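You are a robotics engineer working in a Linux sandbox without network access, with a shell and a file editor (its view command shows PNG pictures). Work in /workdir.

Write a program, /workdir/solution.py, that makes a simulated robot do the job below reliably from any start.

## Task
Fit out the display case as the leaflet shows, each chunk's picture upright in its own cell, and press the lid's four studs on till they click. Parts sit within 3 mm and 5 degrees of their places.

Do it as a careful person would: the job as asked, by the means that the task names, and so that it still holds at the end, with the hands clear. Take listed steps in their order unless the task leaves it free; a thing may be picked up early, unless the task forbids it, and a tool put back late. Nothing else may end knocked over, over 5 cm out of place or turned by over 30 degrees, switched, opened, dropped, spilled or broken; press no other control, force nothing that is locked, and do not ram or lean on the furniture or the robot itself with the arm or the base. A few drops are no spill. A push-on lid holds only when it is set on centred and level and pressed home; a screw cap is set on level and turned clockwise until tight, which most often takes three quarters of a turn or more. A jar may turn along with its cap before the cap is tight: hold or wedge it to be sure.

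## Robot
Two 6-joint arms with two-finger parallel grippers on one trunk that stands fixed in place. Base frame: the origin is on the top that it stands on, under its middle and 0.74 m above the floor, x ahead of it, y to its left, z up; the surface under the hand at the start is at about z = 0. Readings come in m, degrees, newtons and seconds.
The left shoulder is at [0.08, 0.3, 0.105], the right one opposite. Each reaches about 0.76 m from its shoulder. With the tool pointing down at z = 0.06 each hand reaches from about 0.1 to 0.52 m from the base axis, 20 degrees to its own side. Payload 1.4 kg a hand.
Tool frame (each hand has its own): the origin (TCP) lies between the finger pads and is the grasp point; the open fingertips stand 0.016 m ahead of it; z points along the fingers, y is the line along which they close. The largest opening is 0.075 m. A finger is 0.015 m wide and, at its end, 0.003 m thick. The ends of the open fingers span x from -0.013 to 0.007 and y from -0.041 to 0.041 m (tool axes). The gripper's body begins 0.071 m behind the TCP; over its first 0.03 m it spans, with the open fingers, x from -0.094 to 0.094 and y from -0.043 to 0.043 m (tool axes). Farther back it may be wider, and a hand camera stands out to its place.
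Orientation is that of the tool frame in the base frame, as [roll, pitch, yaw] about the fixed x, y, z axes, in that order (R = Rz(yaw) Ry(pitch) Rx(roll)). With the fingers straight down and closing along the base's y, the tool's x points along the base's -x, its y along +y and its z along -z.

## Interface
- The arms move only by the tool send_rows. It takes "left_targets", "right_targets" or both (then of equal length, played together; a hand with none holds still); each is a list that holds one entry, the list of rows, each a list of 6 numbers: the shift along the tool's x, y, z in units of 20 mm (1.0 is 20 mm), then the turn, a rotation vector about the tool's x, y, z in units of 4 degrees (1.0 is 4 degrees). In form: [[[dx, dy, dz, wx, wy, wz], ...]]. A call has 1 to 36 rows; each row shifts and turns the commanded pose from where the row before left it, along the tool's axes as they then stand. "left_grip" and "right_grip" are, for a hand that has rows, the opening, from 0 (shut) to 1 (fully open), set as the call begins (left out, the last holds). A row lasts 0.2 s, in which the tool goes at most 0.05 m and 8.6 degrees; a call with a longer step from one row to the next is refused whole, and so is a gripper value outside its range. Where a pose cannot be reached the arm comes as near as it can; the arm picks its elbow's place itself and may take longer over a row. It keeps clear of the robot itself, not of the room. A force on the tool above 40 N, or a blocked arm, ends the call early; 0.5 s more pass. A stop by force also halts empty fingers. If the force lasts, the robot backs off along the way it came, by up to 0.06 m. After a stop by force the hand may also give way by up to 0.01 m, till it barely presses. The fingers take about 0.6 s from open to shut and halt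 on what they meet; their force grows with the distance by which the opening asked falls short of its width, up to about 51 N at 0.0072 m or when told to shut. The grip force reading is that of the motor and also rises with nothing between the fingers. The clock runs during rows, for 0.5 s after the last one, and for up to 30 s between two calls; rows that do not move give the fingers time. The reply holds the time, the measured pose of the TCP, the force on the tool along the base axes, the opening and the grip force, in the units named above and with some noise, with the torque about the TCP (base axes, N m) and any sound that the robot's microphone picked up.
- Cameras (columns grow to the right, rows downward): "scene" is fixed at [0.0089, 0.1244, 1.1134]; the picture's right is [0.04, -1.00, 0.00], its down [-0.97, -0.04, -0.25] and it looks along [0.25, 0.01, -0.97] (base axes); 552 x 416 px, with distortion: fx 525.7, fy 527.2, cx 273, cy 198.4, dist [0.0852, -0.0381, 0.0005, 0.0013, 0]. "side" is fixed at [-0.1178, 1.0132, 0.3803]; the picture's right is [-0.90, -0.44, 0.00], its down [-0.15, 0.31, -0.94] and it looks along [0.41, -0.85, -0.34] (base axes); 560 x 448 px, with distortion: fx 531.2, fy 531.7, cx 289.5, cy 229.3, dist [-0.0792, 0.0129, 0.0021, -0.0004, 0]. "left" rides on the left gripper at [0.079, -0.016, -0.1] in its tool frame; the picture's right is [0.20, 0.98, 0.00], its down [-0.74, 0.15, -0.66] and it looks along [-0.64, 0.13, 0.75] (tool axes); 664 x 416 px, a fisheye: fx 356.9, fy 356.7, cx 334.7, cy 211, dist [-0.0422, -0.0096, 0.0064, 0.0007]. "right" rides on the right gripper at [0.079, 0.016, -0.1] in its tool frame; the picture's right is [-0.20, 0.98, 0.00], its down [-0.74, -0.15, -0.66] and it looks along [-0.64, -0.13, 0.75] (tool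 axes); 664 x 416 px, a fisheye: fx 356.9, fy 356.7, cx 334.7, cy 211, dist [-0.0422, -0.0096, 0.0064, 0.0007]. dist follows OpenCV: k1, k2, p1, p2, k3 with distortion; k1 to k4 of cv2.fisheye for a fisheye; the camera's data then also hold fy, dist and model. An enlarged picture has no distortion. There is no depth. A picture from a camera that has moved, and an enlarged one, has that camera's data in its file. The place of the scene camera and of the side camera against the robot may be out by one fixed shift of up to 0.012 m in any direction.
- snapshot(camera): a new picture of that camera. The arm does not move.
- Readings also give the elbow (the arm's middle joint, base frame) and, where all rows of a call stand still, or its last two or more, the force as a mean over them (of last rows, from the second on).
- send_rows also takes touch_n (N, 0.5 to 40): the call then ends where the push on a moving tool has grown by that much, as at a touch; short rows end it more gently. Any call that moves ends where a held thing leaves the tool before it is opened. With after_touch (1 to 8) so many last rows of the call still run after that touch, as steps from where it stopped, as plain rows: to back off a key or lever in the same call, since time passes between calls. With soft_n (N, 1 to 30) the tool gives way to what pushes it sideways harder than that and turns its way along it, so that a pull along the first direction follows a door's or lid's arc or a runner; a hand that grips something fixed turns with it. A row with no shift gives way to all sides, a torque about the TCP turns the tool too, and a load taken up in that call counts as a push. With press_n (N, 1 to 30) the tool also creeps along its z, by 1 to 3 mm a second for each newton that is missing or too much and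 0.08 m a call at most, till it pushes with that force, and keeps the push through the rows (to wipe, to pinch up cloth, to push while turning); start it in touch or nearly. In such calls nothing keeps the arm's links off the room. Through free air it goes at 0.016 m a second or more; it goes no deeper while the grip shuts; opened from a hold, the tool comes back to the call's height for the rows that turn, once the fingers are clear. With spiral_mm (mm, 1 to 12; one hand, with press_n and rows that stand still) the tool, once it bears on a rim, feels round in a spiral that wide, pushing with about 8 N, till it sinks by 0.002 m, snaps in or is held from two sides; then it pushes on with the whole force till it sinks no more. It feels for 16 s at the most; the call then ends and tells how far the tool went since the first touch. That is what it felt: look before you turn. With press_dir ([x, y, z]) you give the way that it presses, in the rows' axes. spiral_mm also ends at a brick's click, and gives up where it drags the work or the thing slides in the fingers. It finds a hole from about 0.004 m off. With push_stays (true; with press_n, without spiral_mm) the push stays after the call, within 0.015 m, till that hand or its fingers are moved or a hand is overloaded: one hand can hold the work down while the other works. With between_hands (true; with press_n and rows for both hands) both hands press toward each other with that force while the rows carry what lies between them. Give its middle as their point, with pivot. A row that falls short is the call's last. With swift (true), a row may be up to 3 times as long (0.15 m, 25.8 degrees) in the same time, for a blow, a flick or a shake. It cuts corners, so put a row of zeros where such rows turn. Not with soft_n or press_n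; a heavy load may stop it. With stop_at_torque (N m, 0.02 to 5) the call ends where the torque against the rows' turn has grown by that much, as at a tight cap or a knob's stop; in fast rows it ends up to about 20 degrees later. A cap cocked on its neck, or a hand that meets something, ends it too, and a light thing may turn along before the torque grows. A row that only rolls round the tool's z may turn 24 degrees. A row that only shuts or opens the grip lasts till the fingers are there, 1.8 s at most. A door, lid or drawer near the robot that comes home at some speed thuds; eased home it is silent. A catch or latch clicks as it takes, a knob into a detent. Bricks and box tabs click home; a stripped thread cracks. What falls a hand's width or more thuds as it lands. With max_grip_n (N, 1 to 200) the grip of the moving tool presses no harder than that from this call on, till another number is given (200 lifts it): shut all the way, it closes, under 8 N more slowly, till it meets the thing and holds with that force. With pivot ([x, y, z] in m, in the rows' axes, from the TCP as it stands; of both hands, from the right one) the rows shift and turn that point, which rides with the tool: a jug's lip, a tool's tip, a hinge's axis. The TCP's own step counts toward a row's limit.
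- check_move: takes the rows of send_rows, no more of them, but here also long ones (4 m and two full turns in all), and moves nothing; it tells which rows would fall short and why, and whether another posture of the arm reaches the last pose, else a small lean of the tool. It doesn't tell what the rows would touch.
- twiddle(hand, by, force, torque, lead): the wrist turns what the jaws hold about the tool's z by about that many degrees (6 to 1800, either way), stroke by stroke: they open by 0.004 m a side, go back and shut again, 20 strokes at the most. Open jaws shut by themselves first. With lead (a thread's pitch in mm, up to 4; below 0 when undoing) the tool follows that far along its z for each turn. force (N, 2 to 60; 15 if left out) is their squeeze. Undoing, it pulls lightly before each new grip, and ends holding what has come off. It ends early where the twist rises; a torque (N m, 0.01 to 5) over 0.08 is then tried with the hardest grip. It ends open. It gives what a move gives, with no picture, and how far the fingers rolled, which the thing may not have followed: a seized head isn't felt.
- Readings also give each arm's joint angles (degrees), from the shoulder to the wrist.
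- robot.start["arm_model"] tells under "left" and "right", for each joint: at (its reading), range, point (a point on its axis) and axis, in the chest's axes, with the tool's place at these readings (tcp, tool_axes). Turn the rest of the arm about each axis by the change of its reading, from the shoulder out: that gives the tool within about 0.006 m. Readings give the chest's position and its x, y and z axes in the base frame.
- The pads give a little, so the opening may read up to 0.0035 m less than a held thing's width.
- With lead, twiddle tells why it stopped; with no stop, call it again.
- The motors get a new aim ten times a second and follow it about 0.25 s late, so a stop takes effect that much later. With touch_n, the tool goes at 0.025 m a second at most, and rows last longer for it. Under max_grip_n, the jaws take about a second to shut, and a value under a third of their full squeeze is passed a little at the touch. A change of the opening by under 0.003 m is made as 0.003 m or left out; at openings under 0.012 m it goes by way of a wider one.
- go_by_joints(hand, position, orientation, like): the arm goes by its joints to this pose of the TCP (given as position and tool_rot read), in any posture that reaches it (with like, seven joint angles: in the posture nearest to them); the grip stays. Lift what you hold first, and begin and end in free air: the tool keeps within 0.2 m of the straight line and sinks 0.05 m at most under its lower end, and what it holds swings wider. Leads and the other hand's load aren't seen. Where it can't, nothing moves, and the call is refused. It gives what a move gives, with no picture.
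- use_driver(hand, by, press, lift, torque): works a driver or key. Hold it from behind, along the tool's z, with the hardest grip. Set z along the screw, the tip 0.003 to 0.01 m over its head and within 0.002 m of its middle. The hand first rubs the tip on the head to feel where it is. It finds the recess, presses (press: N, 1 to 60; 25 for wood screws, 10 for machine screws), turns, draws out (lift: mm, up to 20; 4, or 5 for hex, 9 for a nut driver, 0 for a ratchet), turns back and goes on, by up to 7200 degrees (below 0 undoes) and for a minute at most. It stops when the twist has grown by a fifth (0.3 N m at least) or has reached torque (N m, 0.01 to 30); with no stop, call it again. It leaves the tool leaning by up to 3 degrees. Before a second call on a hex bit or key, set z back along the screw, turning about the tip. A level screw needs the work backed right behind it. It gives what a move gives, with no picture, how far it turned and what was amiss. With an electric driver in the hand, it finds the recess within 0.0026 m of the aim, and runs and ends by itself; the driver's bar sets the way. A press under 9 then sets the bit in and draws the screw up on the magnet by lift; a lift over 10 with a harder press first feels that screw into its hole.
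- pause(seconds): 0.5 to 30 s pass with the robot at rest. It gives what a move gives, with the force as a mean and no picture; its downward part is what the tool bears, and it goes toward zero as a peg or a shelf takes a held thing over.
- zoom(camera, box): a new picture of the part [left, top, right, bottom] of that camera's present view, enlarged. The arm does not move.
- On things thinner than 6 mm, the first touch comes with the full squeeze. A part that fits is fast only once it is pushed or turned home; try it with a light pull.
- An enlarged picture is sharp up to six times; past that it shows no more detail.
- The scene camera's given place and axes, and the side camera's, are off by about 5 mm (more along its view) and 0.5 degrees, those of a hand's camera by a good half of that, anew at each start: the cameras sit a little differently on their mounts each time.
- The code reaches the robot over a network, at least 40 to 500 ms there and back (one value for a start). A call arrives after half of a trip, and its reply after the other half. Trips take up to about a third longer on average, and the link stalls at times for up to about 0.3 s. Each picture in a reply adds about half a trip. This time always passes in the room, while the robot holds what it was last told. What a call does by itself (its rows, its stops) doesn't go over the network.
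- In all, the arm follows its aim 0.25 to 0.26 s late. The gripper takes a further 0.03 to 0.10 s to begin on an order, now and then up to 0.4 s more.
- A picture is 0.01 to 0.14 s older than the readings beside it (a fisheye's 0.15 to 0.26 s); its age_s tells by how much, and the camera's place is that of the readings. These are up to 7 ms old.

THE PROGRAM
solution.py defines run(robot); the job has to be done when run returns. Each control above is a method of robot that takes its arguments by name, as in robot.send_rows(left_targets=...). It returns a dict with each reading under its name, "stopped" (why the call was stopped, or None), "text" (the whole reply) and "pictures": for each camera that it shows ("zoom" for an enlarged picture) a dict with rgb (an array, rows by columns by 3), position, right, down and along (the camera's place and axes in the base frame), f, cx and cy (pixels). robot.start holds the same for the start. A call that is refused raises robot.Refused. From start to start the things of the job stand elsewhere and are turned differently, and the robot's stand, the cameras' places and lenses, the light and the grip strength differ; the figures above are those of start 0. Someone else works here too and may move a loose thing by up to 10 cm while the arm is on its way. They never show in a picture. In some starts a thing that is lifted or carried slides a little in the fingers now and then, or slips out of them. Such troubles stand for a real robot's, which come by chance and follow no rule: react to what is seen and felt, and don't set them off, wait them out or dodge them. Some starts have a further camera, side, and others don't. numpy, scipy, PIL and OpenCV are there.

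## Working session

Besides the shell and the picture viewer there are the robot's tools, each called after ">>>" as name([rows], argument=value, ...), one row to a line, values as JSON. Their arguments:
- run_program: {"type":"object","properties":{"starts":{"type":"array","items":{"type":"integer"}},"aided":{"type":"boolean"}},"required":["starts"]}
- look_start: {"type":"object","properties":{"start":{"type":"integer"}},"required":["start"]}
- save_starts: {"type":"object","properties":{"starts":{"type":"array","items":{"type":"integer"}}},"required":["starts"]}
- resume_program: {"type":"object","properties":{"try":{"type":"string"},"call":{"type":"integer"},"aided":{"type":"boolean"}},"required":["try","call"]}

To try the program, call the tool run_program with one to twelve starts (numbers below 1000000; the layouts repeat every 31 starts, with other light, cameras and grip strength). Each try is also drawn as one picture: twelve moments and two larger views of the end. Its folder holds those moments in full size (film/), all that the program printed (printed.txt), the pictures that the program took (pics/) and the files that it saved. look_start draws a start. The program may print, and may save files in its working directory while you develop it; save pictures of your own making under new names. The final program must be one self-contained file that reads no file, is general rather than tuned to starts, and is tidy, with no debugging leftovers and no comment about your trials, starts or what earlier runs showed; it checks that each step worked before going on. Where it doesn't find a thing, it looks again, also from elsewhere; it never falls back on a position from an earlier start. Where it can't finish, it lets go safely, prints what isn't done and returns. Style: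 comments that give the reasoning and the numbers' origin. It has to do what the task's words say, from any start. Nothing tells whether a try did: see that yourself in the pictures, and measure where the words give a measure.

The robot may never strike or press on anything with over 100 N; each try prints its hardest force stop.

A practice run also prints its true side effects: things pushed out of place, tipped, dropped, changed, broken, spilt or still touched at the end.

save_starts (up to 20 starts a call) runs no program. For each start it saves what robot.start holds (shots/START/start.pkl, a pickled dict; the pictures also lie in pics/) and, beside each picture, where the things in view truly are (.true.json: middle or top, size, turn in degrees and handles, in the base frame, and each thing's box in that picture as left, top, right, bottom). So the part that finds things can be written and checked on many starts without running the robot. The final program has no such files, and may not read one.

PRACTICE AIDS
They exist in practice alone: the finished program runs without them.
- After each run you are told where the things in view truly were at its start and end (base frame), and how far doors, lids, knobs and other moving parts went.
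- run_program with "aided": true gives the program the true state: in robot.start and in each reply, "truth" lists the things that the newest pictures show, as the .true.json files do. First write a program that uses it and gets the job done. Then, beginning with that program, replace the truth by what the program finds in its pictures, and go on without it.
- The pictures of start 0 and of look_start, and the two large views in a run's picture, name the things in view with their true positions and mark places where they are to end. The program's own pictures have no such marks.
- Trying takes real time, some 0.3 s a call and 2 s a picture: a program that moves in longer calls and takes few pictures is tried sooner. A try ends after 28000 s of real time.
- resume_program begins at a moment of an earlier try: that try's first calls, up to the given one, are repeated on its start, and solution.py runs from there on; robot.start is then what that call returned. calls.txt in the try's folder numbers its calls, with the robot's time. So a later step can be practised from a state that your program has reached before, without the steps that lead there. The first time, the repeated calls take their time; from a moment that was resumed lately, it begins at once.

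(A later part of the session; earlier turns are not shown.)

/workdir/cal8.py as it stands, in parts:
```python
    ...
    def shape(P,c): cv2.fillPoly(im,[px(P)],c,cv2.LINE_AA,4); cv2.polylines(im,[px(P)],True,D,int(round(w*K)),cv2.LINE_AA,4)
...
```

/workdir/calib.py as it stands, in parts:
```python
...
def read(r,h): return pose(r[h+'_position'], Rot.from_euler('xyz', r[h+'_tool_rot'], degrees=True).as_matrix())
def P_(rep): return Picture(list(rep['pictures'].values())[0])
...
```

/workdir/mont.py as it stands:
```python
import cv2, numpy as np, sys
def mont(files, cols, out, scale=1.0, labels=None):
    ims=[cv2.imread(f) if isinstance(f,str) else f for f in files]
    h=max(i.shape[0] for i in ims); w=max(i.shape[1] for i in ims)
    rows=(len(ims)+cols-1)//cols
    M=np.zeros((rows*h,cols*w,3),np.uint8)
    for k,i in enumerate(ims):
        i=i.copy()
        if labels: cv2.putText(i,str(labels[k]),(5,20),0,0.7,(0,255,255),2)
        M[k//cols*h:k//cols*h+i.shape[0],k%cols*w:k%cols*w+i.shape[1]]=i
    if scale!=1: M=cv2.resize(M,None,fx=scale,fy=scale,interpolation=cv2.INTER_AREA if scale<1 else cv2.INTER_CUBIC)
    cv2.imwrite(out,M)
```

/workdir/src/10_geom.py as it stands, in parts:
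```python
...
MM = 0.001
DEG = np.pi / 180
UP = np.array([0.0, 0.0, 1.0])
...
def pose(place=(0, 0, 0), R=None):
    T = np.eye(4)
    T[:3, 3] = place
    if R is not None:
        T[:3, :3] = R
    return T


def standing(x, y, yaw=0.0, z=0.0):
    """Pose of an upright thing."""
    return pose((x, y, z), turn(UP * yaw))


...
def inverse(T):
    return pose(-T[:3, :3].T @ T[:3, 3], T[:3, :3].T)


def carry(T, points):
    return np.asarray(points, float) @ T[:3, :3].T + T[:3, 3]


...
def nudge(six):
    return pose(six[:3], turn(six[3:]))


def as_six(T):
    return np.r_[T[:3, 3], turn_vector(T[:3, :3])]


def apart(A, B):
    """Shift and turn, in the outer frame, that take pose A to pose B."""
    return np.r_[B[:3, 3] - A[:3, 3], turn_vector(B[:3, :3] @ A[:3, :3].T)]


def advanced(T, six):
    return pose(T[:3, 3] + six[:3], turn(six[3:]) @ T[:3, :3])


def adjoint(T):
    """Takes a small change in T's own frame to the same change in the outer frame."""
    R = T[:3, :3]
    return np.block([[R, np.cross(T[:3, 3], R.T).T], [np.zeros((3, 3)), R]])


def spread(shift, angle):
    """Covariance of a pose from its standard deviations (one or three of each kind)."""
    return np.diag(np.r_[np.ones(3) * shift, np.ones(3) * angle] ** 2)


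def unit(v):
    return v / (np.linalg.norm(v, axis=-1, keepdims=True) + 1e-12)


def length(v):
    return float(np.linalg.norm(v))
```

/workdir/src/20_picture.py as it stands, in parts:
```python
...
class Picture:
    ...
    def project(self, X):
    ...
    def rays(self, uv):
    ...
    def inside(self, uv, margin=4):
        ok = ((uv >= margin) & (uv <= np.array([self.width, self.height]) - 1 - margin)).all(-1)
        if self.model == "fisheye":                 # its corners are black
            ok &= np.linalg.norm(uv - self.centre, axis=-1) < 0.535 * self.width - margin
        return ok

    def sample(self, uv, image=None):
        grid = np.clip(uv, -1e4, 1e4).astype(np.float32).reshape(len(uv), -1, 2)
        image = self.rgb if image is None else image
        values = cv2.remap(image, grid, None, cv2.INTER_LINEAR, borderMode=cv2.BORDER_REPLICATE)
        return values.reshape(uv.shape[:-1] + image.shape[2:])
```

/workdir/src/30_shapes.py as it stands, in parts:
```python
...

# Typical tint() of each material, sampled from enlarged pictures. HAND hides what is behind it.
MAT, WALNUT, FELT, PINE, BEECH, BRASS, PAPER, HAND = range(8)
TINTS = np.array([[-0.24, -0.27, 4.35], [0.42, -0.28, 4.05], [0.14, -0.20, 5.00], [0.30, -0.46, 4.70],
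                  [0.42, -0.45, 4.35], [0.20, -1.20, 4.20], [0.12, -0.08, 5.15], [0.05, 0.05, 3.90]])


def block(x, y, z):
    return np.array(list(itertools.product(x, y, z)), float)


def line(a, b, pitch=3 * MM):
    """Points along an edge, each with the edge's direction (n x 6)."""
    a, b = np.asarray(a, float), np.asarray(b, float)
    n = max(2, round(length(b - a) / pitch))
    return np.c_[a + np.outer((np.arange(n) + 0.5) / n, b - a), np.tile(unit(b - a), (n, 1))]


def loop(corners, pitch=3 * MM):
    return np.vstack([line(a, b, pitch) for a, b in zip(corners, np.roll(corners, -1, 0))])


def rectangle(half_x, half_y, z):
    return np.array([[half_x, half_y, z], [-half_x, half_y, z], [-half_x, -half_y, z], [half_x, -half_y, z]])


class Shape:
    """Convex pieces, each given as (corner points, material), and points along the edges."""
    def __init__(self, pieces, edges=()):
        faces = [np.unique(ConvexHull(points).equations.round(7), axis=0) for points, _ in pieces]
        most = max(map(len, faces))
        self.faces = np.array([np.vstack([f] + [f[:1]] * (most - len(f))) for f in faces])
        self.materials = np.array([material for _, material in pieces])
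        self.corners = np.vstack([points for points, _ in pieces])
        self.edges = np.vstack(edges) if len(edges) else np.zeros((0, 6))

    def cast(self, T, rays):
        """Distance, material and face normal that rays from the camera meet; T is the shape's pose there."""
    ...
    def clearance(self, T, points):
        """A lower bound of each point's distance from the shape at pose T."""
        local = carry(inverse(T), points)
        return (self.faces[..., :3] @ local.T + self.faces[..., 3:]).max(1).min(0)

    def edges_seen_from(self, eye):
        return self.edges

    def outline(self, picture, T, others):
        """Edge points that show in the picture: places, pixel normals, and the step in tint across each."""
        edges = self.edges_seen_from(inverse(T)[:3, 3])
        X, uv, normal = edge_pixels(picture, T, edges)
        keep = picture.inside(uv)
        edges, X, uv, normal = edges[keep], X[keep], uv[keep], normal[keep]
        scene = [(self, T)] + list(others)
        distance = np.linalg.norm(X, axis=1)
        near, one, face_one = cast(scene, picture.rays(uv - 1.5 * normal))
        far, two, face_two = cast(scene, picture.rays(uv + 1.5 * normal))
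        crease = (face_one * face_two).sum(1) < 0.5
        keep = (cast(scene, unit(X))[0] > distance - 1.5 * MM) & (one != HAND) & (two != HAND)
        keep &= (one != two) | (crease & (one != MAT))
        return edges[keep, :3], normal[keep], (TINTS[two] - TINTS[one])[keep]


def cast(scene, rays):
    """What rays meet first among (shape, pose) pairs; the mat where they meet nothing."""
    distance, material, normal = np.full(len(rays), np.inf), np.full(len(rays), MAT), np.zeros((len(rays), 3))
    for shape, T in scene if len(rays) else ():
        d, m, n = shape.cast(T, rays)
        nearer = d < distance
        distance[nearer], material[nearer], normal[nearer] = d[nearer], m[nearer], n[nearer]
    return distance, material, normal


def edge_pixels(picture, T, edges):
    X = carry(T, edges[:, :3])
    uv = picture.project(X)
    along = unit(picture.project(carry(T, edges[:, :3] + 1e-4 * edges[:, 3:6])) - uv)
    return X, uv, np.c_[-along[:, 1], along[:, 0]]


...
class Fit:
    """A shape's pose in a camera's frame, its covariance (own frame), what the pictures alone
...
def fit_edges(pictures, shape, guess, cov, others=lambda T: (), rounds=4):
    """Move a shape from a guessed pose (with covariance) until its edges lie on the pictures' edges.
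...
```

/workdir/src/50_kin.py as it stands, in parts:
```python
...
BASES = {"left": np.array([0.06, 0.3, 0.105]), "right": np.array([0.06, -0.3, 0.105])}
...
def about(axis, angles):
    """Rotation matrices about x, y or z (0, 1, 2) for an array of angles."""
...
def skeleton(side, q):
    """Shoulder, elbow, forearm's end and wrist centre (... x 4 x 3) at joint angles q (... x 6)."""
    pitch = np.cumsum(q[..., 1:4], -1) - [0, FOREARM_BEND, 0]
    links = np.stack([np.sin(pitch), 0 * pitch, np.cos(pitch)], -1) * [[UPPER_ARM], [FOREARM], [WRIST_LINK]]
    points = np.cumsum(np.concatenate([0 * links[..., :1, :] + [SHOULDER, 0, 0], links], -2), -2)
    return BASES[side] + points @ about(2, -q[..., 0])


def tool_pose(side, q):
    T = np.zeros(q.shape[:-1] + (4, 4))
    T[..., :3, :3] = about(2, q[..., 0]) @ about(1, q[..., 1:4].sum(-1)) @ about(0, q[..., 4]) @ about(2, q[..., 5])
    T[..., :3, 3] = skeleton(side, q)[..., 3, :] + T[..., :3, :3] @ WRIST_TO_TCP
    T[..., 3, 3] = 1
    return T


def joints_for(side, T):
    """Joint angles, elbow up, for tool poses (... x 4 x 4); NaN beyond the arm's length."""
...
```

View /workdir/v/a.png

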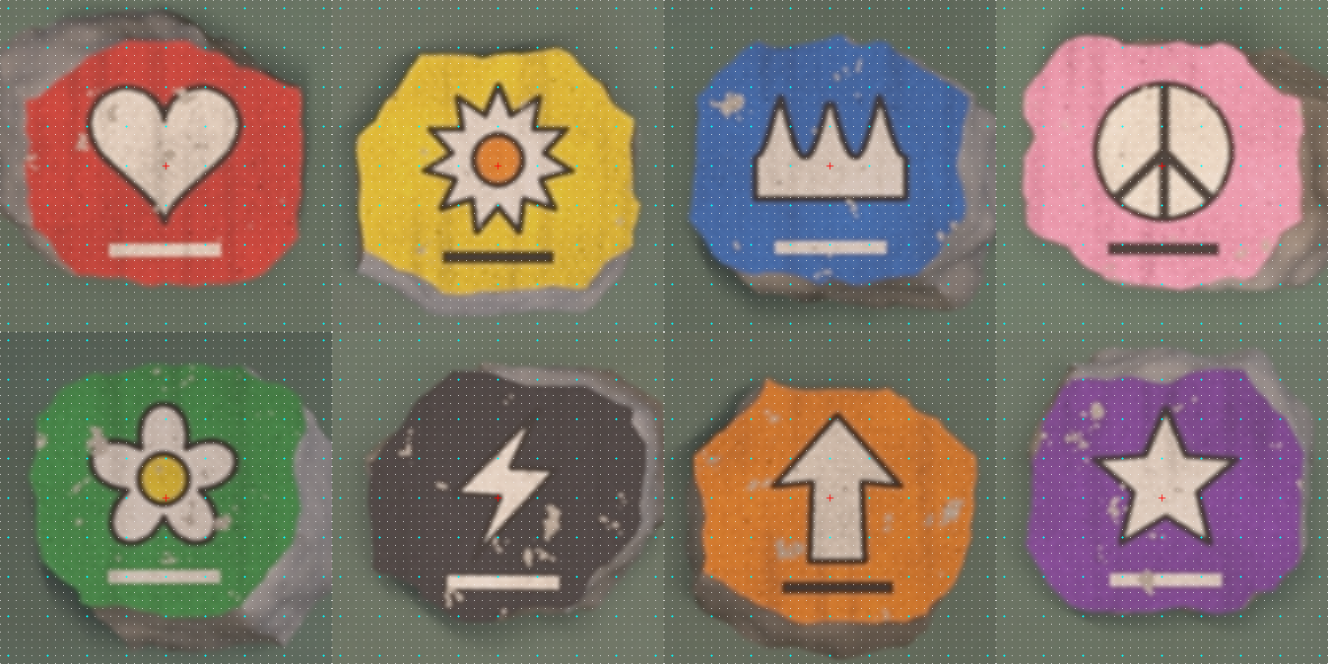

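View /workdir/v/b.png

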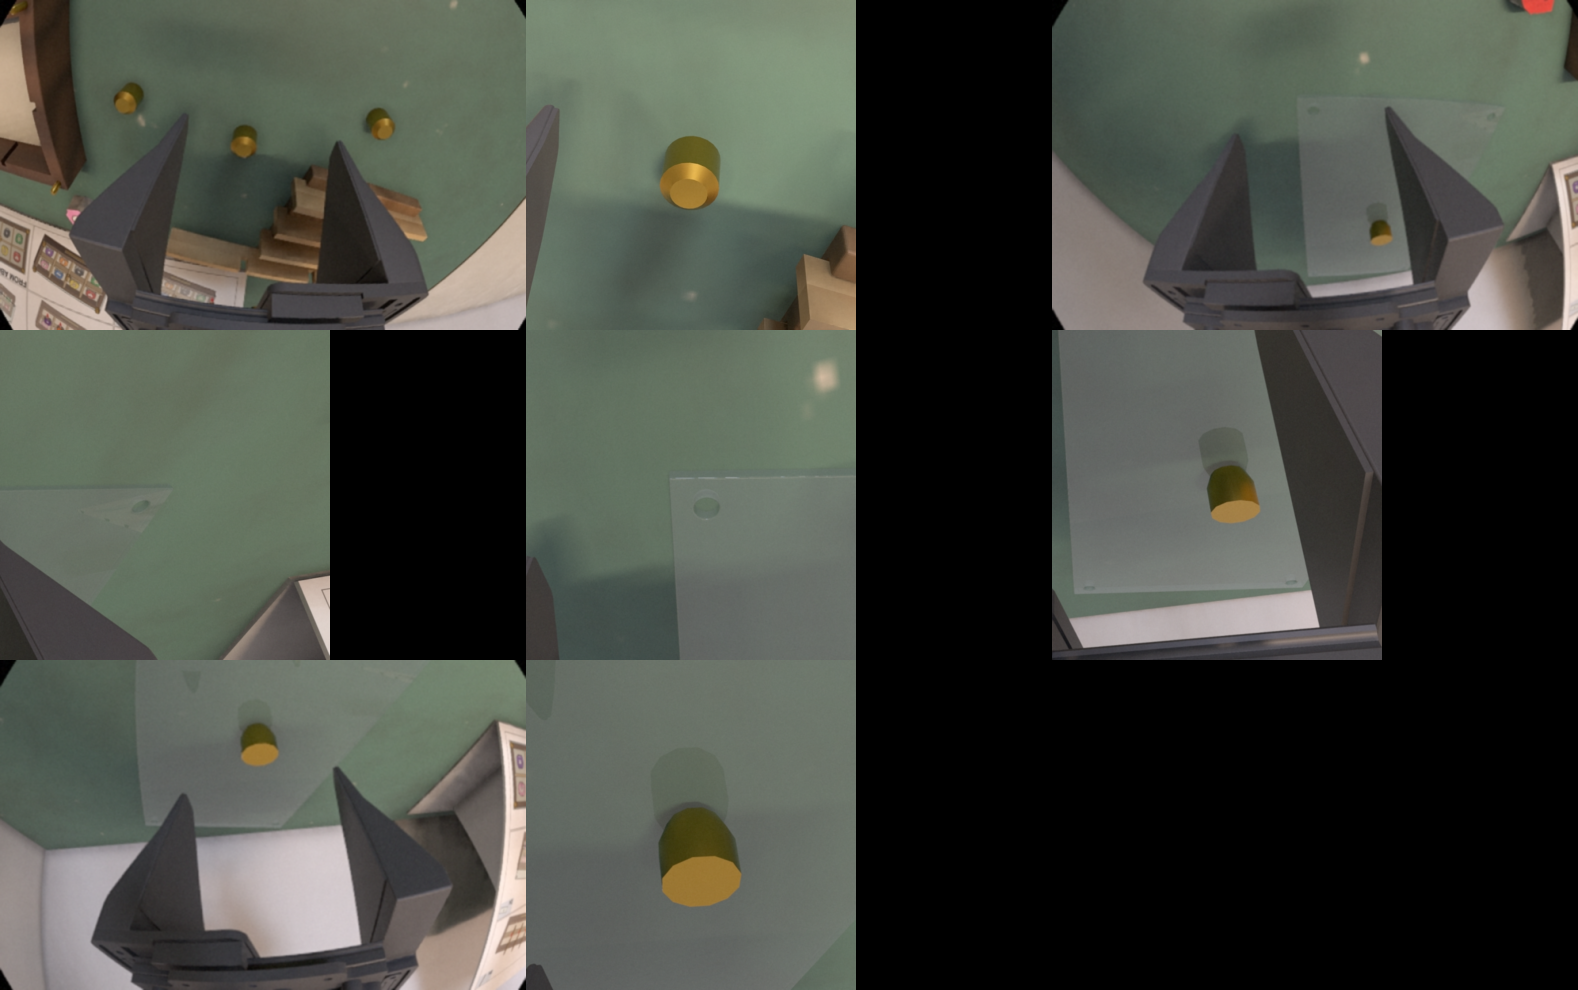

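```bash
cd /workdir && python - <<'E'
import re
s=open('src/30_shapes.py').read()
s=s.replace('''MAT, WALNUT, FELT, PINE, BEECH, BRASS, PAPER, HAND = range(8)
TINTS = np.array([[-0.24, -0.27, 4.35], [0.42, -0.28, 4.05], [0.14, -0.20, 5.00], [0.30, -0.46, 4.70],
                  [0.42, -0.45, 4.35], [0.20, -1.20, 4.20], [0.12, -0.08, 5.15], [0.05, 0.05, 3.90]])
''','''MAT, WALNUT, FELT, PINE, BEECH, BRASS, PAPER, HIDING = range(8)
TINTS = np.array([[-0.24, -0.27, 4.35], [0.42, -0.28, 4.05], [0.14, -0.20, 5.00], [0.30, -0.46, 4.70],
                  [0.42, -0.45, 4.35], [0.10, -1.10, 4.10], [0.12, -0.08, 5.15], [0.05, 0.05, 3.90]])
''').replace("HAND hides what is behind it.","Edges next to HIDING are not used.").replace('(one != HAND) & (two != HAND)','(one != HIDING) & (two != HIDING)')
s=s.replace('''        self.corners = np.vstack([points for points, _ in pieces])
''','''        self.corners = np.vstack([points for points, _ in pieces])
        self.low, self.high = self.corners.min(0), self.corners.max(0)
        self.middle, self.radius = (self.low + self.high) / 2, length(self.high - self.low) / 2
''')
s=s.replace('''        local = carry(inverse(T), points)
        return (self.faces[..., :3] @ local.T + self.faces[..., 3:]).max(1).min(0)
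''','''        local = carry(inverse(T), points)
        distance = np.maximum(self.low - local, local - self.high).max(-1)
        near = distance < 0.07
        distance[near] = (self.faces[..., :3] @ local[near].T + self.faces[..., 3:]).max(1).min(0)
        return distance
''')
s=s.replace('''        return edges[keep, :3], normal[keep], (TINTS[two] - TINTS[one])[keep]

''','''        return edges[keep, :3], normal[keep], (TINTS[two] - TINTS[one])[keep]

    def fit(self, pictures, guess, cov, others):
        return fit_edges(pictures, self, guess, cov, others)

''')
s=s.replace('''    for shape, T in scene if len(rays) else ():
        d, m, n = shape.cast(T, rays)
        nearer = d < distance
        distance[nearer], material[nearer], normal[nearer] = d[nearer], m[nearer], n[nearer]
''','''    for shape, T in scene:
        middle = carry(T, shape.middle)
        passing = np.flatnonzero(middle @ middle - np.maximum(rays @ middle, 0) ** 2 < shape.radius ** 2)
        if len(passing):
            d, m, n = shape.cast(T, rays[passing])
            nearer = d < distance[passing]
            met = passing[nearer]
            distance[met], material[met], normal[met] = d[nearer], m[nearer], n[nearer]
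''')
open('src/30_shapes.py','w').write(s)
E
cat > src/40_models.py <<'E'
# ---------------------------------------------------------------- the things of the job
# Sizes are measured from enlarged pictures. Each thing's origin lies under its middle.
# The case's x runs along its length, and its nameplate faces -y.

RIM, FLOOR, PIN_TOP = 35.5 * MM, 7.5 * MM, 47 * MM
PINS = rectangle(139.5 * MM, 65.5 * MM, RIM)
CELL_PITCH, ROW_PITCH = 68 * MM, 62 * MM
DIVIDER_HEIGHT, CHUNK_HEIGHT, LID_THICKNESS = 28 * MM, 19 * MM, 3 * MM
RACK_SEATS = [pose((0, -32 * MM * k, 4.5 * MM)) for k in range(4)]      # the long divider's first


def box(x, y, z):
    """Corners of a block given in millimetres."""
    return block(x, y, z) * MM


def circle(radius, z, n=24):
    angles = np.arange(n) * 2 * np.pi / n
    return np.c_[radius * np.cos(angles), radius * np.sin(angles), np.full(n, z)]


def case_shape():
    pieces = [(box((-146, 146), (59 * s, 72 * s), (0, 35.5)), WALNUT) for s in (-1, 1)]
    pieces += [(box((133 * s, 146 * s), (-72, 72), (0, 35.5)), WALNUT) for s in (-1, 1)]
    pieces += [(box((-133, 133), (-59, 59), (0, 7.5)), FELT)]
    pieces += [(box((-2.5, 2.5), (-2.5, 2.5), (0, 11.5)) + pin, HIDING) for pin in PINS]
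    outlines = [(0.146, 0.072, RIM), (0.146, 0.072, 0), (0.1331, 0.0591, RIM), (0.1331, 0.0591, FLOOR)]
    return Shape(pieces, [loop(rectangle(*sizes)) for sizes in outlines])


def divider_shape(half_length):
    foot = rectangle(half_length * MM, 3 * MM, 0)
    top = foot + UP * DIVIDER_HEIGHT
    edges = [line(a, b, 2 * MM) for a, b in zip(foot, top)]
    for corners in foot, top:
        edges += [line(corners[k - 1], corners[k], 3 * MM if k % 2 else 1.2 * MM) for k in range(4)]
    return Shape([(np.vstack([foot, top]), PINE)], edges)


def rack_shape():
    foot = rectangle(0.055, 0.062, 0) - [0, 0.048, 0]
    top = foot + UP * 0.012
    return Shape([(np.vstack([foot, top]), BEECH)], [loop(foot), loop(top)])


class Turned(Shape):
    """A brass part that is round about its z, from (radius, height) pairs in millimetres."""

    def __init__(self, profile):
        super().__init__([(np.vstack([circle(r * MM, z * MM) for r, z in profile]), BRASS)])

    def outline(self, picture, T, others):
        uv = picture.project(carry(T, self.corners))
        around = cv2.convexHull(uv.astype(np.float32), returnPoints=False).ravel()
        edges = loop(self.corners[around], 1.5 * MM)
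        X, at, normal = edge_pixels(picture, T, edges)
        normal *= np.sign(((at - uv.mean(0)) * normal).sum(1, keepdims=True))
        distance, behind, _ = cast(others, picture.rays(at + 1.5 * normal))
        keep = picture.inside(at) & (distance > np.linalg.norm(X, axis=1) - 3 * MM) & (behind != HIDING)
        return edges[keep, :3], normal[keep], (TINTS[behind] - TINTS[BRASS])[keep]


class Lid(Shape):
    """The clear sheet with its knob. The sheet hides nothing; it makes what lies behind it paler and bluer."""

    HAZE = np.array([0.06, 0.15, 0.10])

    def __init__(self):
        self.knob = Turned([(8, 3), (10.8, 11), (10.8, 23)])
        super().__init__([(box((-149, 149), (-75, 75), (0, 3)), MAT), (box((-9, 9), (-9, 9), (3, 23)), BRASS)],
                         [loop(rectangle(0.149, 0.075, LID_THICKNESS))])

    def cast(self, T, rays):
        return self.knob.cast(T, rays)

    def outline(self, picture, T, others):
        edges, outward = self.edges.copy(), np.cross(self.edges[:, 3:], UP)
        edges[((inverse(T)[:3, 3] - edges[:, :3]) * outward).sum(1) > 0, 2] = 0     # near sides end at their foot
        X, uv, normal = edge_pixels(picture, T, edges)
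        out = picture.project(carry(T, edges[:, :3] + MM * outward)) - uv
        normal *= -np.sign((out * normal).sum(1, keepdims=True))
        distance, behind, _ = cast([(self, T)] + list(others), unit(X))
        keep = picture.inside(uv) & (distance > np.linalg.norm(X, axis=1)) & (behind == MAT)
        for side in -4, 4:
            keep &= cast(others, picture.rays(uv + side * normal))[1] == MAT
        sheet = edges[keep, :3], normal[keep], np.tile(self.HAZE, (keep.sum(), 1))
        return tuple(map(np.vstack, zip(sheet, self.knob.outline(picture, T, others))))


def ring(n, radii):
    angles, r = np.arange(n) * 2 * np.pi / n, np.resize(radii, n)
    return np.c_[r * np.sin(angles), 1.8 + r * np.cos(angles)]


def mirrored(half):
    return np.vstack([half, np.array(half)[::-1] * [-1, 1]])


# Each chunk's paint and the outline of its symbol (mm; +y is up in its picture), in the
# leaflet's order: back row from left to right, then front row, as seen from the nameplate.
CHUNKS = {
    "red": ((185, 45, 35), mirrored([(0, 6.2), (1.3, 9.1), (5, 10.3), (8.4, 8.8), (9.9, 5.4), (8.3, 1.6),
                                     (1.7, -4.4), (0, -7)])),
    "yellow": ((205, 160, 28), ring(22, [9.4, 6])),
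    "blue": ((40, 72, 140), mirrored([(0, 8.1), (2.5, 1.2), (3.9, 1.2), (6.3, 8.7), (8.4, 2.2), (9.7, 0.4),
                                      (9.6, -4.5)])),
    "pink": ((225, 125, 145), ring(32, [8.6])),
    "green": ((42, 103, 42), ring(50, [9.7, 9.4, 8.8, 7.7, 6.4, 5, 6.4, 7.7, 8.8, 9.4])),
    "black": ((52, 43, 42), [(3.9, 11), (-6.5, 0.4), (-0.6, 0.2), (-3.5, -7.5), (6.8, 3.8), (1.1, 4)]),
    "orange": ((190, 90, 22), mirrored([(0, 11.4), (8, 2.4), (3.2, 2.6), (3.5, -7.3)])),
    "purple": ((100, 45, 118), ring(10, [9.7, 4.4])),
}


class Chunk(Shape):
    """A lump of stone. Its outline is irregular, so it is known by the picture on its flat top."""

    HALF, FINE = 15, 10         # the drawing reaches 15 mm each way, with 10 pixels to the millimetre

    def __init__(self, colour):
        super().__init__([(np.vstack([circle(MM, z, 12) * [18, 16, 1] for z in (0, CHUNK_HEIGHT)]), HIDING)])
        self.paint, symbol = CHUNKS[colour]
        white, dark, n = (210, 185, 165), (42, 34, 30), 2 * self.HALF * self.FINE
        image = np.full((n, n, 3), self.paint, np.uint8)

        def draw(points, fill, pen):
            corners = [np.int32((np.array(points) * self.FINE + n / 2 - 0.5) * 16)]
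            cv2.fillPoly(image, corners, fill, cv2.LINE_AA, 4)
            if pen:
                cv2.polylines(image, corners, True, dark, pen, cv2.LINE_AA, 4)

        draw(symbol, white, 8)
        if colour in ("yellow", "green"):
            draw(ring(24, 3.2), CHUNKS["orange" if colour == "yellow" else "yellow"][0], 8)
        if colour == "pink":
            for end in ring(8, 8.6)[[0, 3, 4, 5]]:
                draw([end, (0, 1.8)], dark, 11)
        draw(rectangle(7, 0.7, 0)[:, :2] - [0, 10.6], dark if colour in ("yellow", "pink", "orange") else white, 0)
        self.image = image.astype(np.float32)

    def drawing(self, xy, blur):
        """The picture's colours at points of the top, as a camera sees them that blurs by so much."""
        image = cv2.GaussianBlur(self.image, (0, 0), blur / MM * self.FINE)
        at = ((xy[..., :2] / MM + self.HALF) * self.FINE - 0.5).astype(np.float32)
        return cv2.remap(image, at.reshape(len(at), -1, 2), None, cv2.INTER_LINEAR,
                         borderMode=cv2.BORDER_REPLICATE).reshape(xy.shape[:-1] + (3,))

    def blur_in(self, picture, T):
        return 0.35 * MM + 0.9 * length(T[:3, 3]) / picture.focal[0]

    def search(self, picture, T, reach, turns):
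        """The pose in the plane of T, within reach of it and at one of these turns, that matches best."""
        pitch, half = 0.7 * MM, 17
        view = level_grid(half + int(reach / pitch) + 1, pitch, CHUNK_HEIGHT)
        seen = picture.sample(picture.project(carry(T, view)))
        drawn = self.drawing(level_grid(half, pitch, 0) @ about(2, turns)[:, None], self.blur_in(picture, T))
        scores = np.array([cv2.matchTemplate(seen, one, cv2.TM_CCOEFF_NORMED) for one in drawn])
        k, row, column = np.unravel_index(scores.argmax(), scores.shape)
        return T @ standing(*view[row + half, column + half, :2], turns[k]), scores.max()

    def fit(self, pictures, guess, cov, others):
        """Gauss-Newton on the colours of the top, allowing for any linear change of colour by the light."""
        picture, prior = pictures[-1], np.linalg.inv(cov)
        X = level_grid(26, 0.5 * MM, CHUNK_HEIGHT).reshape(-1, 3)
        X = X[np.hypot(X[:, 0], X[:, 1]) < 13.5 * MM]
        sd = np.sqrt(np.diag(cov))
        steps = min(int(3 * sd[5] / (6 * DEG)) + 1, 30)
        T, _ = self.search(picture, guess, min(3 * length(sd[:3]), 0.05), np.arange(-steps, steps + 1) * 6 * DEG)
        there = carry(T, X)
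        shows = picture.inside(picture.project(there))
        shows &= cast(others(T), unit(there))[0] > np.linalg.norm(there, axis=1)
        if shows.mean() < 0.45:
            return Fit(guess, cov)
        X = X[shows]
        drawn = self.drawing(X, self.blur_in(picture, T))
        colours = np.linalg.qr(np.c_[np.ones(len(X)), drawn])[0]
        for _ in range(10):
            seen = picture.sample(picture.project(carry(T, X)))
            slope = np.stack([picture.sample(picture.project(carry(T, X + e))) -
                              picture.sample(picture.project(carry(T, X - e))) for e in 0.2 * MM * np.eye(3)], 2)
            J = np.concatenate([slope, np.cross(X[:, None], slope)], 2).reshape(len(X), 18) / (0.4 * MM)
            J = (J - colours @ (colours.T @ J)).reshape(-1, 6)
            miss = (seen - colours @ (colours.T @ seen)).ravel()
            # Chips in the paint count little; about 60 neighbouring values share one error.
            Jw = J / (60 * (miss.var() + 0.3 * miss ** 2) + 1e-6)[:, None]
            information = Jw.T @ J
            T = T @ nudge(-np.linalg.solve(information + prior, Jw.T @ miss + prior @ as_six(inverse(guess) @ T)))
        likeness = unit((seen - seen.mean(0)).ravel()) @ unit((drawn - drawn.mean(0)).ravel())
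        return Fit(T, np.linalg.inv(information + prior), information,
                   (information + prior) @ as_six(inverse(guess) @ T), max(likeness, 0) ** 3, len(X))


def level_grid(half, pitch, z):
    steps = np.arange(-half, half + 1) * pitch
    return np.stack(np.broadcast_arrays(steps[None], steps[:, None], z), -1)


CASE, RACK, LID = case_shape(), rack_shape(), Lid()
LONG_DIVIDER, SHORT_DIVIDER = divider_shape(137.5), divider_shape(63.5)
STUD = Turned([(8, 0), (8, 13), (5, 16)])
# The leaflet is a tent 0.42 m wide whose 0.3 m face leans back at 59 degrees; origin mid-foot, facing -x.
LEAFLET = Shape([(np.array([[x, y, z] for y in (-0.21, 0.21) for x, z in ((0, 0), (0.155, 0.257), (0.2, 0))]), PAPER)])


E
cat > src/55_hand.py <<'E'
# ---------------------------------------------------------------- the hand
# Tool frame, millimetres. A finger's edge toward the camera is straight; the other one slants.
# Each level: z, x of the slanting edge, thickness.

FINGER_LEVELS = [(15.5, -5.5, 3), (-12, -31, 8), (-34, -51, 17), (-47, -92, 23), (-55, -92, 26)]
FINGER_EDGE, WIDEST = 7, 0.075
MOUNTS = {"left": nudge([0.079, -0.016, -0.1, -0.5997, -0.488, 1.3039]),        # the cameras, as designed
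          "right": nudge([0.079, 0.016, -0.1, -0.515, -0.6326, 1.69])}


def finger_corners(gap, side, extra=0.0):
    """A finger's four corners at each level, grown by extra millimetres."""
    inner = gap / 2 / MM
    return np.array([box((x - 1.4 * extra, FINGER_EDGE + extra),
                         (side * (inner - extra / 2), side * (inner + thickness + extra)), (z + extra,))
                     for z, x, thickness in FINGER_LEVELS])


def hand_shape(gap):
    pieces = [box((-95, 10), (-50, 50), (-86, -51)), box((-75, -14), (-30, 30), (-190, -86)),
              box((66, 104), (-34, 34), (-128, -93)), box((-14, 70), (-22, 22), (-140, -105))]
    for side in -1, 1:
        levels = finger_corners(gap, side, 1.2)
        pieces += [np.vstack(pair) for pair in zip(levels, levels[1:])]
    return Shape([(points, HIDING) for points in pieces])


def hand_balls(side, gap):
    """The hand as balls (x, y, z, radius): bare points on the fingers' ends, with room to spare elsewhere."""
    balls = [(0.085, MOUNTS[side][1, 3], -0.11, 0.019), (0.05, 0, -0.12, 0.016), (0.015, 0, -0.125, 0.016)]
    balls += [(x, y, -0.069, 0.024) for x in (-0.08, -0.043, -0.006) for y in (-0.033, 0, 0.033)]
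    balls += [(-0.0445, 0, z, 0.036) for z in (-0.11, -0.14, -0.17)]
    for finger in -1, 1:
        levels = finger_corners(gap, finger)
        for k, radius, count in (0, 0.0, 7), (1, 2 * MM, 3), (2, 5 * MM, 3):
            points = np.linspace(levels[k], levels[k + 1], count)[k > 0:].reshape(-1, 3)
            balls += [(*point, radius) for point in points]
    return np.array(balls)


def limb_balls(side, q):
    """Upper arm, forearm and wrist motors as balls: centres (... x n x 3) and radii."""
    joints = skeleton(side, q)
    motor = joints[..., 3, :] + (about(2, q[..., 0]) @ about(1, q[..., 1:4].sum(-1)))[..., 0] * -0.065
    shares = np.array([[0.6, 0.4, 0], [0.4, 0.6, 0], [0.2, 0.8, 0], [0, 1, 0], [0, 0.7, 0.3], [0, 0.35, 0.65], [0, 0, 1]])
    centres = [shares @ joints[..., :3, :], motor[..., None, :], (motor + joints[..., 2, :] - joints[..., 3, :])[..., None, :]]
    return np.concatenate(centres, -2), np.array([0.036, 0.036, 0.04, 0.07, 0.06, 0.05, 0.045, 0.045, 0.025])


class FingerOutline:
    """The open fingers as their own camera sees them; fitting it tells how the camera sits on the hand."""

    def __init__(self, gap):
        g = gap / 2 / MM
        strokes = [((7, g + 20.34, -42), (7, g + 10.32, -18)), ((7, g + 6.81, -7), (7, g + 3.44, 12)),
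                   ((7, g + 2.2, 15.48), (7, g + 0.5, 15.48)), ((-10.32, g, 10), (-38.51, g + 1.5, -22))]
        one = np.vstack([line(np.array(a) * MM, np.array(b) * MM, pitch * MM)
                         for (a, b), pitch in zip(strokes, (1.9, 1.4, 0.4, 1.9))])
        self.edges = np.vstack([one, one * [1, -1, 1, 1, -1, 1]])
        self.steps = np.outer(np.repeat([1, -1], len(one)), [-0.05, -0.2, 0.6])

    def outline(self, picture, T, others):
        _, uv, normal = edge_pixels(picture, T, self.edges)
        keep = picture.inside(uv)
        return self.edges[keep, :3], normal[keep], self.steps[keep]


E
cat > src/60_belief.py <<'E'
# ---------------------------------------------------------------- what is believed about the room

class Belief:
    """One Kalman filter over all that is uncertain: the cameras' seats, the errors of the arms'
    readings and the things' poses. A picture of one thing so improves the aim at all others.
    It also serves as the room's own frame."""

    def __init__(self):
        self.cov, self.members = np.zeros((0, 0)), []

    def admit(self, member, cov):
        member.span = slice(len(self.cov), len(self.cov) + len(cov))
        self.cov = np.pad(self.cov, (0, len(cov)))
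        self.members.append(member)
        self.loosen(member, cov)

    def loosen(self, member, cov, keep=1.0):
        """Keep that share of what was known of a member, and add this much uncertainty."""
        keep = np.ones(len(cov)) * keep
        self.cov[member.span] *= keep[:, None]
        self.cov[:, member.span] *= keep
        self.cov[member.span, member.span] += cov

    def locate(self):
        return np.eye(4), np.zeros((6, len(self.cov)))

    def between(self, a, b):
        """Pose of b in the frame of a, and how it changes with the filter's state."""
        (A, Ja), (B, Jb) = a.locate(), b.locate()
        G = inverse(A) @ B
        return G, Jb - adjoint(inverse(G)) @ Ja

    def learn(self, J, fit, floor):
        """Take in a fit; floor is the error that the models and lenses leave however good it looks."""
        damping = np.linalg.inv(np.eye(6) + fit.information @ (J @ self.cov @ J.T + floor))
        gain = self.cov @ J.T @ damping
        change = gain @ fit.pull
        self.cov = self.cov - gain @ fit.information @ J @ self.cov
        self.cov = (self.cov + self.cov.T) / 2
        for member in self.members:
            member.correct(change[member.span])


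class Frame:
    """A roughly known pose that rides on a parent: the room, a hand or another thing."""

    def __init__(self, belief, parent, local, cov):
        self.belief, self.parent, self.local = belief, parent, local
        belief.admit(self, cov)

    @property
    def T(self):
        return self.locate()[0]

    def locate(self):
        T, J = self.parent.locate()
        J = adjoint(inverse(self.local)) @ J
        J[:, self.span] += np.eye(6)
        return T @ self.local, J

    def correct(self, change):
        self.local = self.local @ nudge(change)

    def loosen(self, shift, angle):
        self.belief.loosen(self, spread(shift, angle))

    def reset(self, parent, local, cov):
        self.parent, self.local = parent, local
        self.belief.loosen(self, cov, keep=0.0)

    def ride_on(self, parent):
        self.local, J = self.belief.between(parent, self)
        self.parent = parent
        change = np.eye(len(self.belief.cov))
        change[self.span] = J
        self.belief.cov = change @ self.belief.cov @ change.T


E
cat > src/65_arm.py <<'E'
# ---------------------------------------------------------------- moving an arm

class Setback(Exception):
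    """A step did not go as planned."""


class Arm:
    """Takes true poses and sends the commands that lead there. The true joint angles are the read
    ones plus a fixed offset, a sag in step with the joint's load, and the gears' play."""

    OFFSET_SD = np.array([1.2, 1.2, 1.2, 1.5, 2.0, 2.0]) * DEG
    SAG, SAG_SD = np.array([0, 0.04, 0.3, 0.6, 0.5, 0]) * DEG, np.array([0, 0.08, 0.15, 0.3, 0.4, 0]) * DEG   # per N m
    PLAY_SD = np.array([0.12, 0.05, 0.06, 0.12, 0.16, 0.13]) * DEG
    ROW = np.repeat([0.02, 4 * DEG], 3)         # the units of send_rows

    def __init__(self, robot, side, belief):
        self.robot, self.side, self.belief = robot, side, belief
        self.error = np.array([np.zeros(6), self.SAG, np.zeros(6)])
        belief.admit(self, np.diag(np.r_[self.OFFSET_SD, self.SAG_SD, self.PLAY_SD] ** 2))
        self.camera = Frame(belief, self, MOUNTS[side], spread([1.5 * MM, 1.5 * MM, 4 * MM], 0.35 * DEG))
        self.q, self.load = None, None
        self.take(robot.start)
        self.command = self.reading

    def take(self, reply):
        roll, pitch, yaw = np.array(reply[self.side + "_tool_rot"]) * DEG
        self.reading = pose(reply[self.side + "_position"], about(2, yaw) @ about(1, pitch) @ about(0, roll))
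        self.gap, self.reply = reply[self.side + "_finger_gap"], reply
        q = joints_for(self.side, self.reading)
        if self.q is not None:      # a joint that moves by more than its play may come to rest anywhere in it
            moved = np.abs(q - self.q)
            keep = np.exp(-0.02 - moved / (0.5 * DEG))
            self.error[2] *= keep
            drift = (0.05 * DEG) ** 2 * moved
            self.belief.loosen(self, np.diag(np.r_[drift, np.zeros(6), (1 - keep ** 2) * self.PLAY_SD ** 2]),
                               np.r_[np.ones(12), keep])
        self.q, self._solids = q, None

    def loads(self, q):
        """Gravity's torque on each joint, less that of a middling posture; the masses are rough guesses."""
        near = q + np.vstack([np.zeros(6), 1e-5 * np.eye(6)])
        height = skeleton(self.side, near)[..., 2] @ [0.65, 1.1, 0.9, 0.4]
        height += tool_pose(self.side, near)[:, 2] @ [-0.0445, 0, -0.09, 1]
        return 9.81 * (height[0] - height[1:]) / 1e-5 - [0, 7.4, 5.6, 0, 0, 0]

    def misreading(self, q):
        return self.error[0] + self.error[1] * self.loads(q) + self.error[2]

    @property
    def joints(self):
        return self.q + self.misreading(self.q)

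    @property
    def T(self):
        return tool_pose(self.side, self.joints)

    def locate(self):
        T, *near = tool_pose(self.side, self.joints + np.vstack([np.zeros(6), 1e-4 * np.eye(6)]))
        each = np.array([as_six(inverse(T) @ N) for N in near]).T / 1e-4
        J = np.zeros((6, len(self.belief.cov)))
        J[:, self.span] = np.c_[each, each * self.loads(self.q), each]
        return T, J

    def correct(self, change):
        self.error += change.reshape(3, 6)

    def solids(self):
        """The arm as (shape, pose) pairs, to tell what it hides and what it stands in the way of."""
        if self._solids is None:
            cube = block((-1, 1), (-1, 1), (-1, 1))
            centres, radii = limb_balls(self.side, self.joints)
            lumps = [centre + cube @ about(2, -self.q[0]) * radius for centre, radius in zip(centres, radii)]
            limbs = [[BASES[self.side] + 0.04 * cube, lumps[2]], lumps[3:7], lumps[6:]]
            self._solids = Shape([(np.vstack(limb), HIDING) for limb in limbs]), hand_shape(self.gap)
        return [(self._solids[0], np.eye(4)), (self._solids[1], self.T)]

    def send(self, commands, gap=None, **options):
        """Run through these commanded poses, one row each. Tells why the robot stopped early, if it did."""
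        if gap is not None:
            options[self.side + "_grip"] = float(np.clip(gap / WIDEST, 0, 1))
        for first in range(0, len(commands), 36):
            rows = []
            for T in commands[first:first + 36]:
                rows.append((as_six(inverse(self.command) @ T) / self.ROW).tolist())
                self.command = T
            self.take(self.robot.send_rows(**{self.side + "_targets": [rows]}, **options))
            trace("send", self.side, len(rows), options, self.reply)
            if self.reply["stopped"] or "press_n" in options:
                self.command = self.reading
                return self.reply["stopped"]
        return None

    def commands_along(self, path, step, rest=2):
        """Rows along a fine path of true joint angles, easing in and out, with some still rows at the end."""
        poses = tool_pose(self.side, np.array([q - self.misreading(q) for q in path]))
        lag = apart(poses[0], self.command)
        changes = np.array([apart(A, B) for A, B in zip(poses, poses[1:])])
        effort = np.maximum(np.linalg.norm(changes[:, :3], axis=1) / step, np.linalg.norm(changes[:, 3:], axis=1) / (7 * DEG))
        effort = np.r_[0, np.cumsum(effort + 1e-9)]
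        count = int(effort[-1] + 2.0)
        pace = np.minimum(np.minimum(np.arange(count) + 1, count - np.arange(count)), 2.5)
        commands = []
        for done in np.cumsum(pace) / pace.sum():
            at = np.interp(done * effort[-1], effort, np.arange(len(poses)))
            k = min(int(at), len(changes) - 1)
            commands.append(advanced(poses[k], (at - k) * changes[k] + (1 - done) * lag))
        return commands + commands[-1:] * rest

    def straight(self, *goals):
        """Joint angles along straight lines of the tool through these poses."""
        corners = [self.T, *goals]
        poses = [advanced(A, share * apart(A, B)) for A, B in zip(corners, goals) for share in np.linspace(0, 1, 6)]
        path = joints_for(self.side, np.array(poses))
        if np.isnan(path).any():
            raise Setback("out of reach")
        return path

    def follow(self, path, step=0.04, gap=None, free=True):
        """Go along a path that should meet nothing; free: it ends touching nothing, too."""
        stopped = self.send(self.commands_along(path, step), gap)
        short = length(apart(self.reading, self.command)[:3])
        if free or short > 0.02:
            self.command = self.reading         # from here on, steps count from where the arm came to rest
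        if stopped or short > 0.02:
            raise Setback(f"the {self.side} arm was held up")

    def move(self, *goals, step=0.015, gap=None, free=True):
        self.follow(self.straight(*goals), step, gap, free)

    def settle(self, goal, gap=None):
        """Go to a nearby pose exactly. Friction leaves a joint up to a third of a degree off its
        command; a shiver that dies away brings it to the middle of that band."""
        commands = self.commands_along(self.straight(goal), 0.015, rest=0)
        q = joints_for(self.side, commands[-1])
        swing = np.linspace(0.6, 0.1, 10) * (-1) ** np.arange(10) * DEG
        shiver = tool_pose(self.side, q + np.outer(swing, [1, 0.7, -1, 1, 1, 1]))
        if self.send(commands + list(shiver) + commands[-1:] * 2, gap):
            raise Setback(f"the {self.side} arm was held up")

    def grip(self, gap, **options):
        self.send([self.command] * 5, gap, **options)


E
cat > dev.py <<'E'
import glob,pickle,sys,json,time
import numpy as np
np.set_printoptions(precision=4, suppress=True, linewidth=200)
def trace(*a): pass
for _f in sorted(glob.glob('/workdir/src/*.py')): exec(compile(open(_f).read(),_f,'exec'))
from mont import mont
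U=np.r_[[MM]*3,[DEG]*3]
def draw(pic,shape,T,others=(),z=2,im=None,col=None):
    if im is None: im=cv2.resize((255*(pic.rgb[...,::-1]/255)**0.75).astype('uint8'),None,fx=z,fy=z,interpolation=cv2.INTER_CUBIC)
    if isinstance(shape,Chunk): X=np.vstack([circle(.0135,.019,40),line((-.007,-.0106,.019),(.007,-.0106,.019),MM)[:,:3]]); st=np.ones((len(X),1))
    else: X,n,st=shape.outline(pic,T,others)
    for uv,s in zip(pic.project(carry(T,X)),st):
        cv2.circle(im,tuple(np.int32(((uv+.5)*z-.5)*16)),12,col or ((0,255,255) if s.any() else (255,255,0)),-1,cv2.LINE_AA,4)
    return im
E
cat > k5.py <<'E'
from calib import *
for s in (18,21,29):
    S,L=pickle.load(open(f'runs/006_start{s}/log.pkl','rb')); out=[]
    for c in CHUNKS:
        t=[t for t in S['truth'] if t['name'].startswith(c)][0]; W=standing(*t['centre'][:2],t['yaw']*DEG)
        pic=P_([l for l in L if l[0].startswith(c)][0][2]); G=inverse(pic.T)@W; A=adjoint(inverse(G)); cov=A@spread(.006,.5*DEG)@A.T+spread(0,[0,0,2])
        t0=time.time(); f=Chunk(c).fit([pic],G@standing(0,0,1),cov,lambda T:()); dt=time.time()-t0
        oth=max(Chunk(o).fit([pic],G,cov,lambda T:()).share for o in CHUNKS if o!=c)
        out.append('%s %.2f/%.2f %.1f'%(c,f.share,oth,as_six(inverse(G)@f.T)[5]/DEG))
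    print(s,out,round(dt,2),(np.sqrt(np.diag(f.cov))/U).round(2))
E
python k5.py
```

```text
18 ['red 0.87/0.21 0.0', 'yellow 0.75/0.15 -0.4', 'blue 0.85/0.17 -0.1', 'pink 0.77/0.26 -0.3', 'green 0.80/0.08 0.5', 'black 0.76/0.23 -0.3', 'orange 0.78/0.20 -0.5', 'purple 0.82/0.25 -0.5'] 0.42 [0.11 0.2  0.9  0.25 0.26 0.3 ]
21 ['red 0.88/0.23 1.0', 'yellow 0.77/0.17 0.8', 'blue 0.87/0.10 0.4', 'pink 0.74/0.12 0.2', 'green 0.82/0.10 -0.1', 'black 0.79/0.26 0.2', 'orange 0.82/0.16 -0.7', 'purple 0.85/0.26 1.0'] 0.42 [0.23 0.15 0.63 0.27 0.24 0.31]
29 ['red 0.89/0.29 1.1', 'yellow 0.80/0.11 -0.3', 'blue 0.88/0.10 0.5', 'pink 0.81/0.13 0.3', 'green 0.82/0.09 0.2', 'black 0.78/0.26 0.8', 'orange 0.82/0.17 -0.6', 'purple 0.86/0.27 0.8'] 0.28 [0.3  0.41 0.65 0.29 0.35 0.32]
```

```bash
cd /workdir && cat > exp/e2.py <<'E'
import pickle
def trace(*a): pass
def run(robot):
    b=Belief(); arms=[Arm(robot,s,b) for s in ('left','right')]; out={'start':robot.start}
    def go(a,q): a.follow(np.linspace(a.joints,np.array(q,float),20))
    for a,sw in zip(arms,(110,-5)):
        go(a,np.r_[a.q[0],np.array([-20,112,62,0,0])*DEG]); go(a,np.array([sw,-20,112,62,0,0])*DEG)
    out['q']=[a.q for a in arms]
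    p=out['base']=robot.snapshot(camera='scene')['pictures']['scene']; h,w=p['rgb'].shape[:2]; out['tiles']=[]
    for i in range(3):
        for j in range(3):
            box=[max(0,w*j//3-6),max(0,h*i//3-6),min(w,w*(j+1)//3+6),min(h,h*(i+1)//3+6)]
            out['tiles'].append((box,robot.zoom(camera='scene',box=box)['pictures']['zoom']))
    out['hand']=[]
    for a,s,sws in ((arms[0],1,(100,55)),(arms[1],1,(45,))):
        for sw in sws:
            go(a,np.array([sw,-8,92,84,-30*s,-90*s])*DEG)
            out['hand'].append((a.side,a.q,robot.snapshot(camera=a.side)['pictures'][a.side]))
    pickle.dump(out,open('log.pkl','wb'))
E
cat src/*.py exp/e2.py > solution.py; python - <<'E'
from dev import *
for s in range(31):
    d=pickle.load(open(f'shots/{s}/start.pkl','rb')); a,b=np.round(d['left_joint angles']),np.round(d['right_joint angles'])
    if abs(a[0])+abs(b[0])>3 or abs(a[1]-25)>2: print(s,a,b)
for l in (-30,30):
  T=tool_pose('left',np.array([0,-8,92,84,l,-90])*DEG); print(T[:3,3],(T@MOUNTS['left'])[:3,2:].T)
E
```

```text
2 [ 0. 25.  0. 72. 83. 90.  0.] [-59.   1.   0. 102.  77.  91. -59.]
3 [-57.   2.   0. 100.  78.  90. -57.] [ 0. 25.  0. 73. 82. 90.  0.]
11 [-50.   3.   0. 100.  77.  90. -50.] [ 0. 25.  0. 73. 82. 90.  0.]
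12 [-62.  21.   0.  81.  77.  90. -62.] [ 0. 25.  0. 73. 82. 90.  0.]
17 [ 0. 25.  0. 72. 83. 90.  0.] [-40.   5.   0.  98.  77.  90. -39.]
18 [-59.   1.   0. 102.  77.  90. -59.] [ 0. 25.  0. 73. 82. 90.  0.]
21 [-59.   1.   0. 104.  75.  90. -59.] [ 0. 25.  0. 73. 82. 90.  1.]
29 [-59.   1.   0. 101.  77.  91. -59.] [ 0. 25.  0. 73. 82. 90.  0.]
[0.3305 0.3445 0.2169] [[-0.0615  0.934  -0.352 ]
 [ 0.3364  0.226   0.2663]]
[0.3213 0.1785 0.2605] [[ 0.0722  0.1798 -0.981 ]
 [ 0.3107  0.16    0.3871]]
```

```bash
cd /workdir && sed -i 's/((arms\[0\],1,(100,55)),(arms\[1\],1,(45,)))/((arms[0],1,(100,55,10)),(arms[1],-1,(0,)))/; s/-30\*s,-90\*s/30*s,-90*s/' exp/e2.py && cat src/*.py exp/e2.py > solution.py
```

```text
(no output)
```

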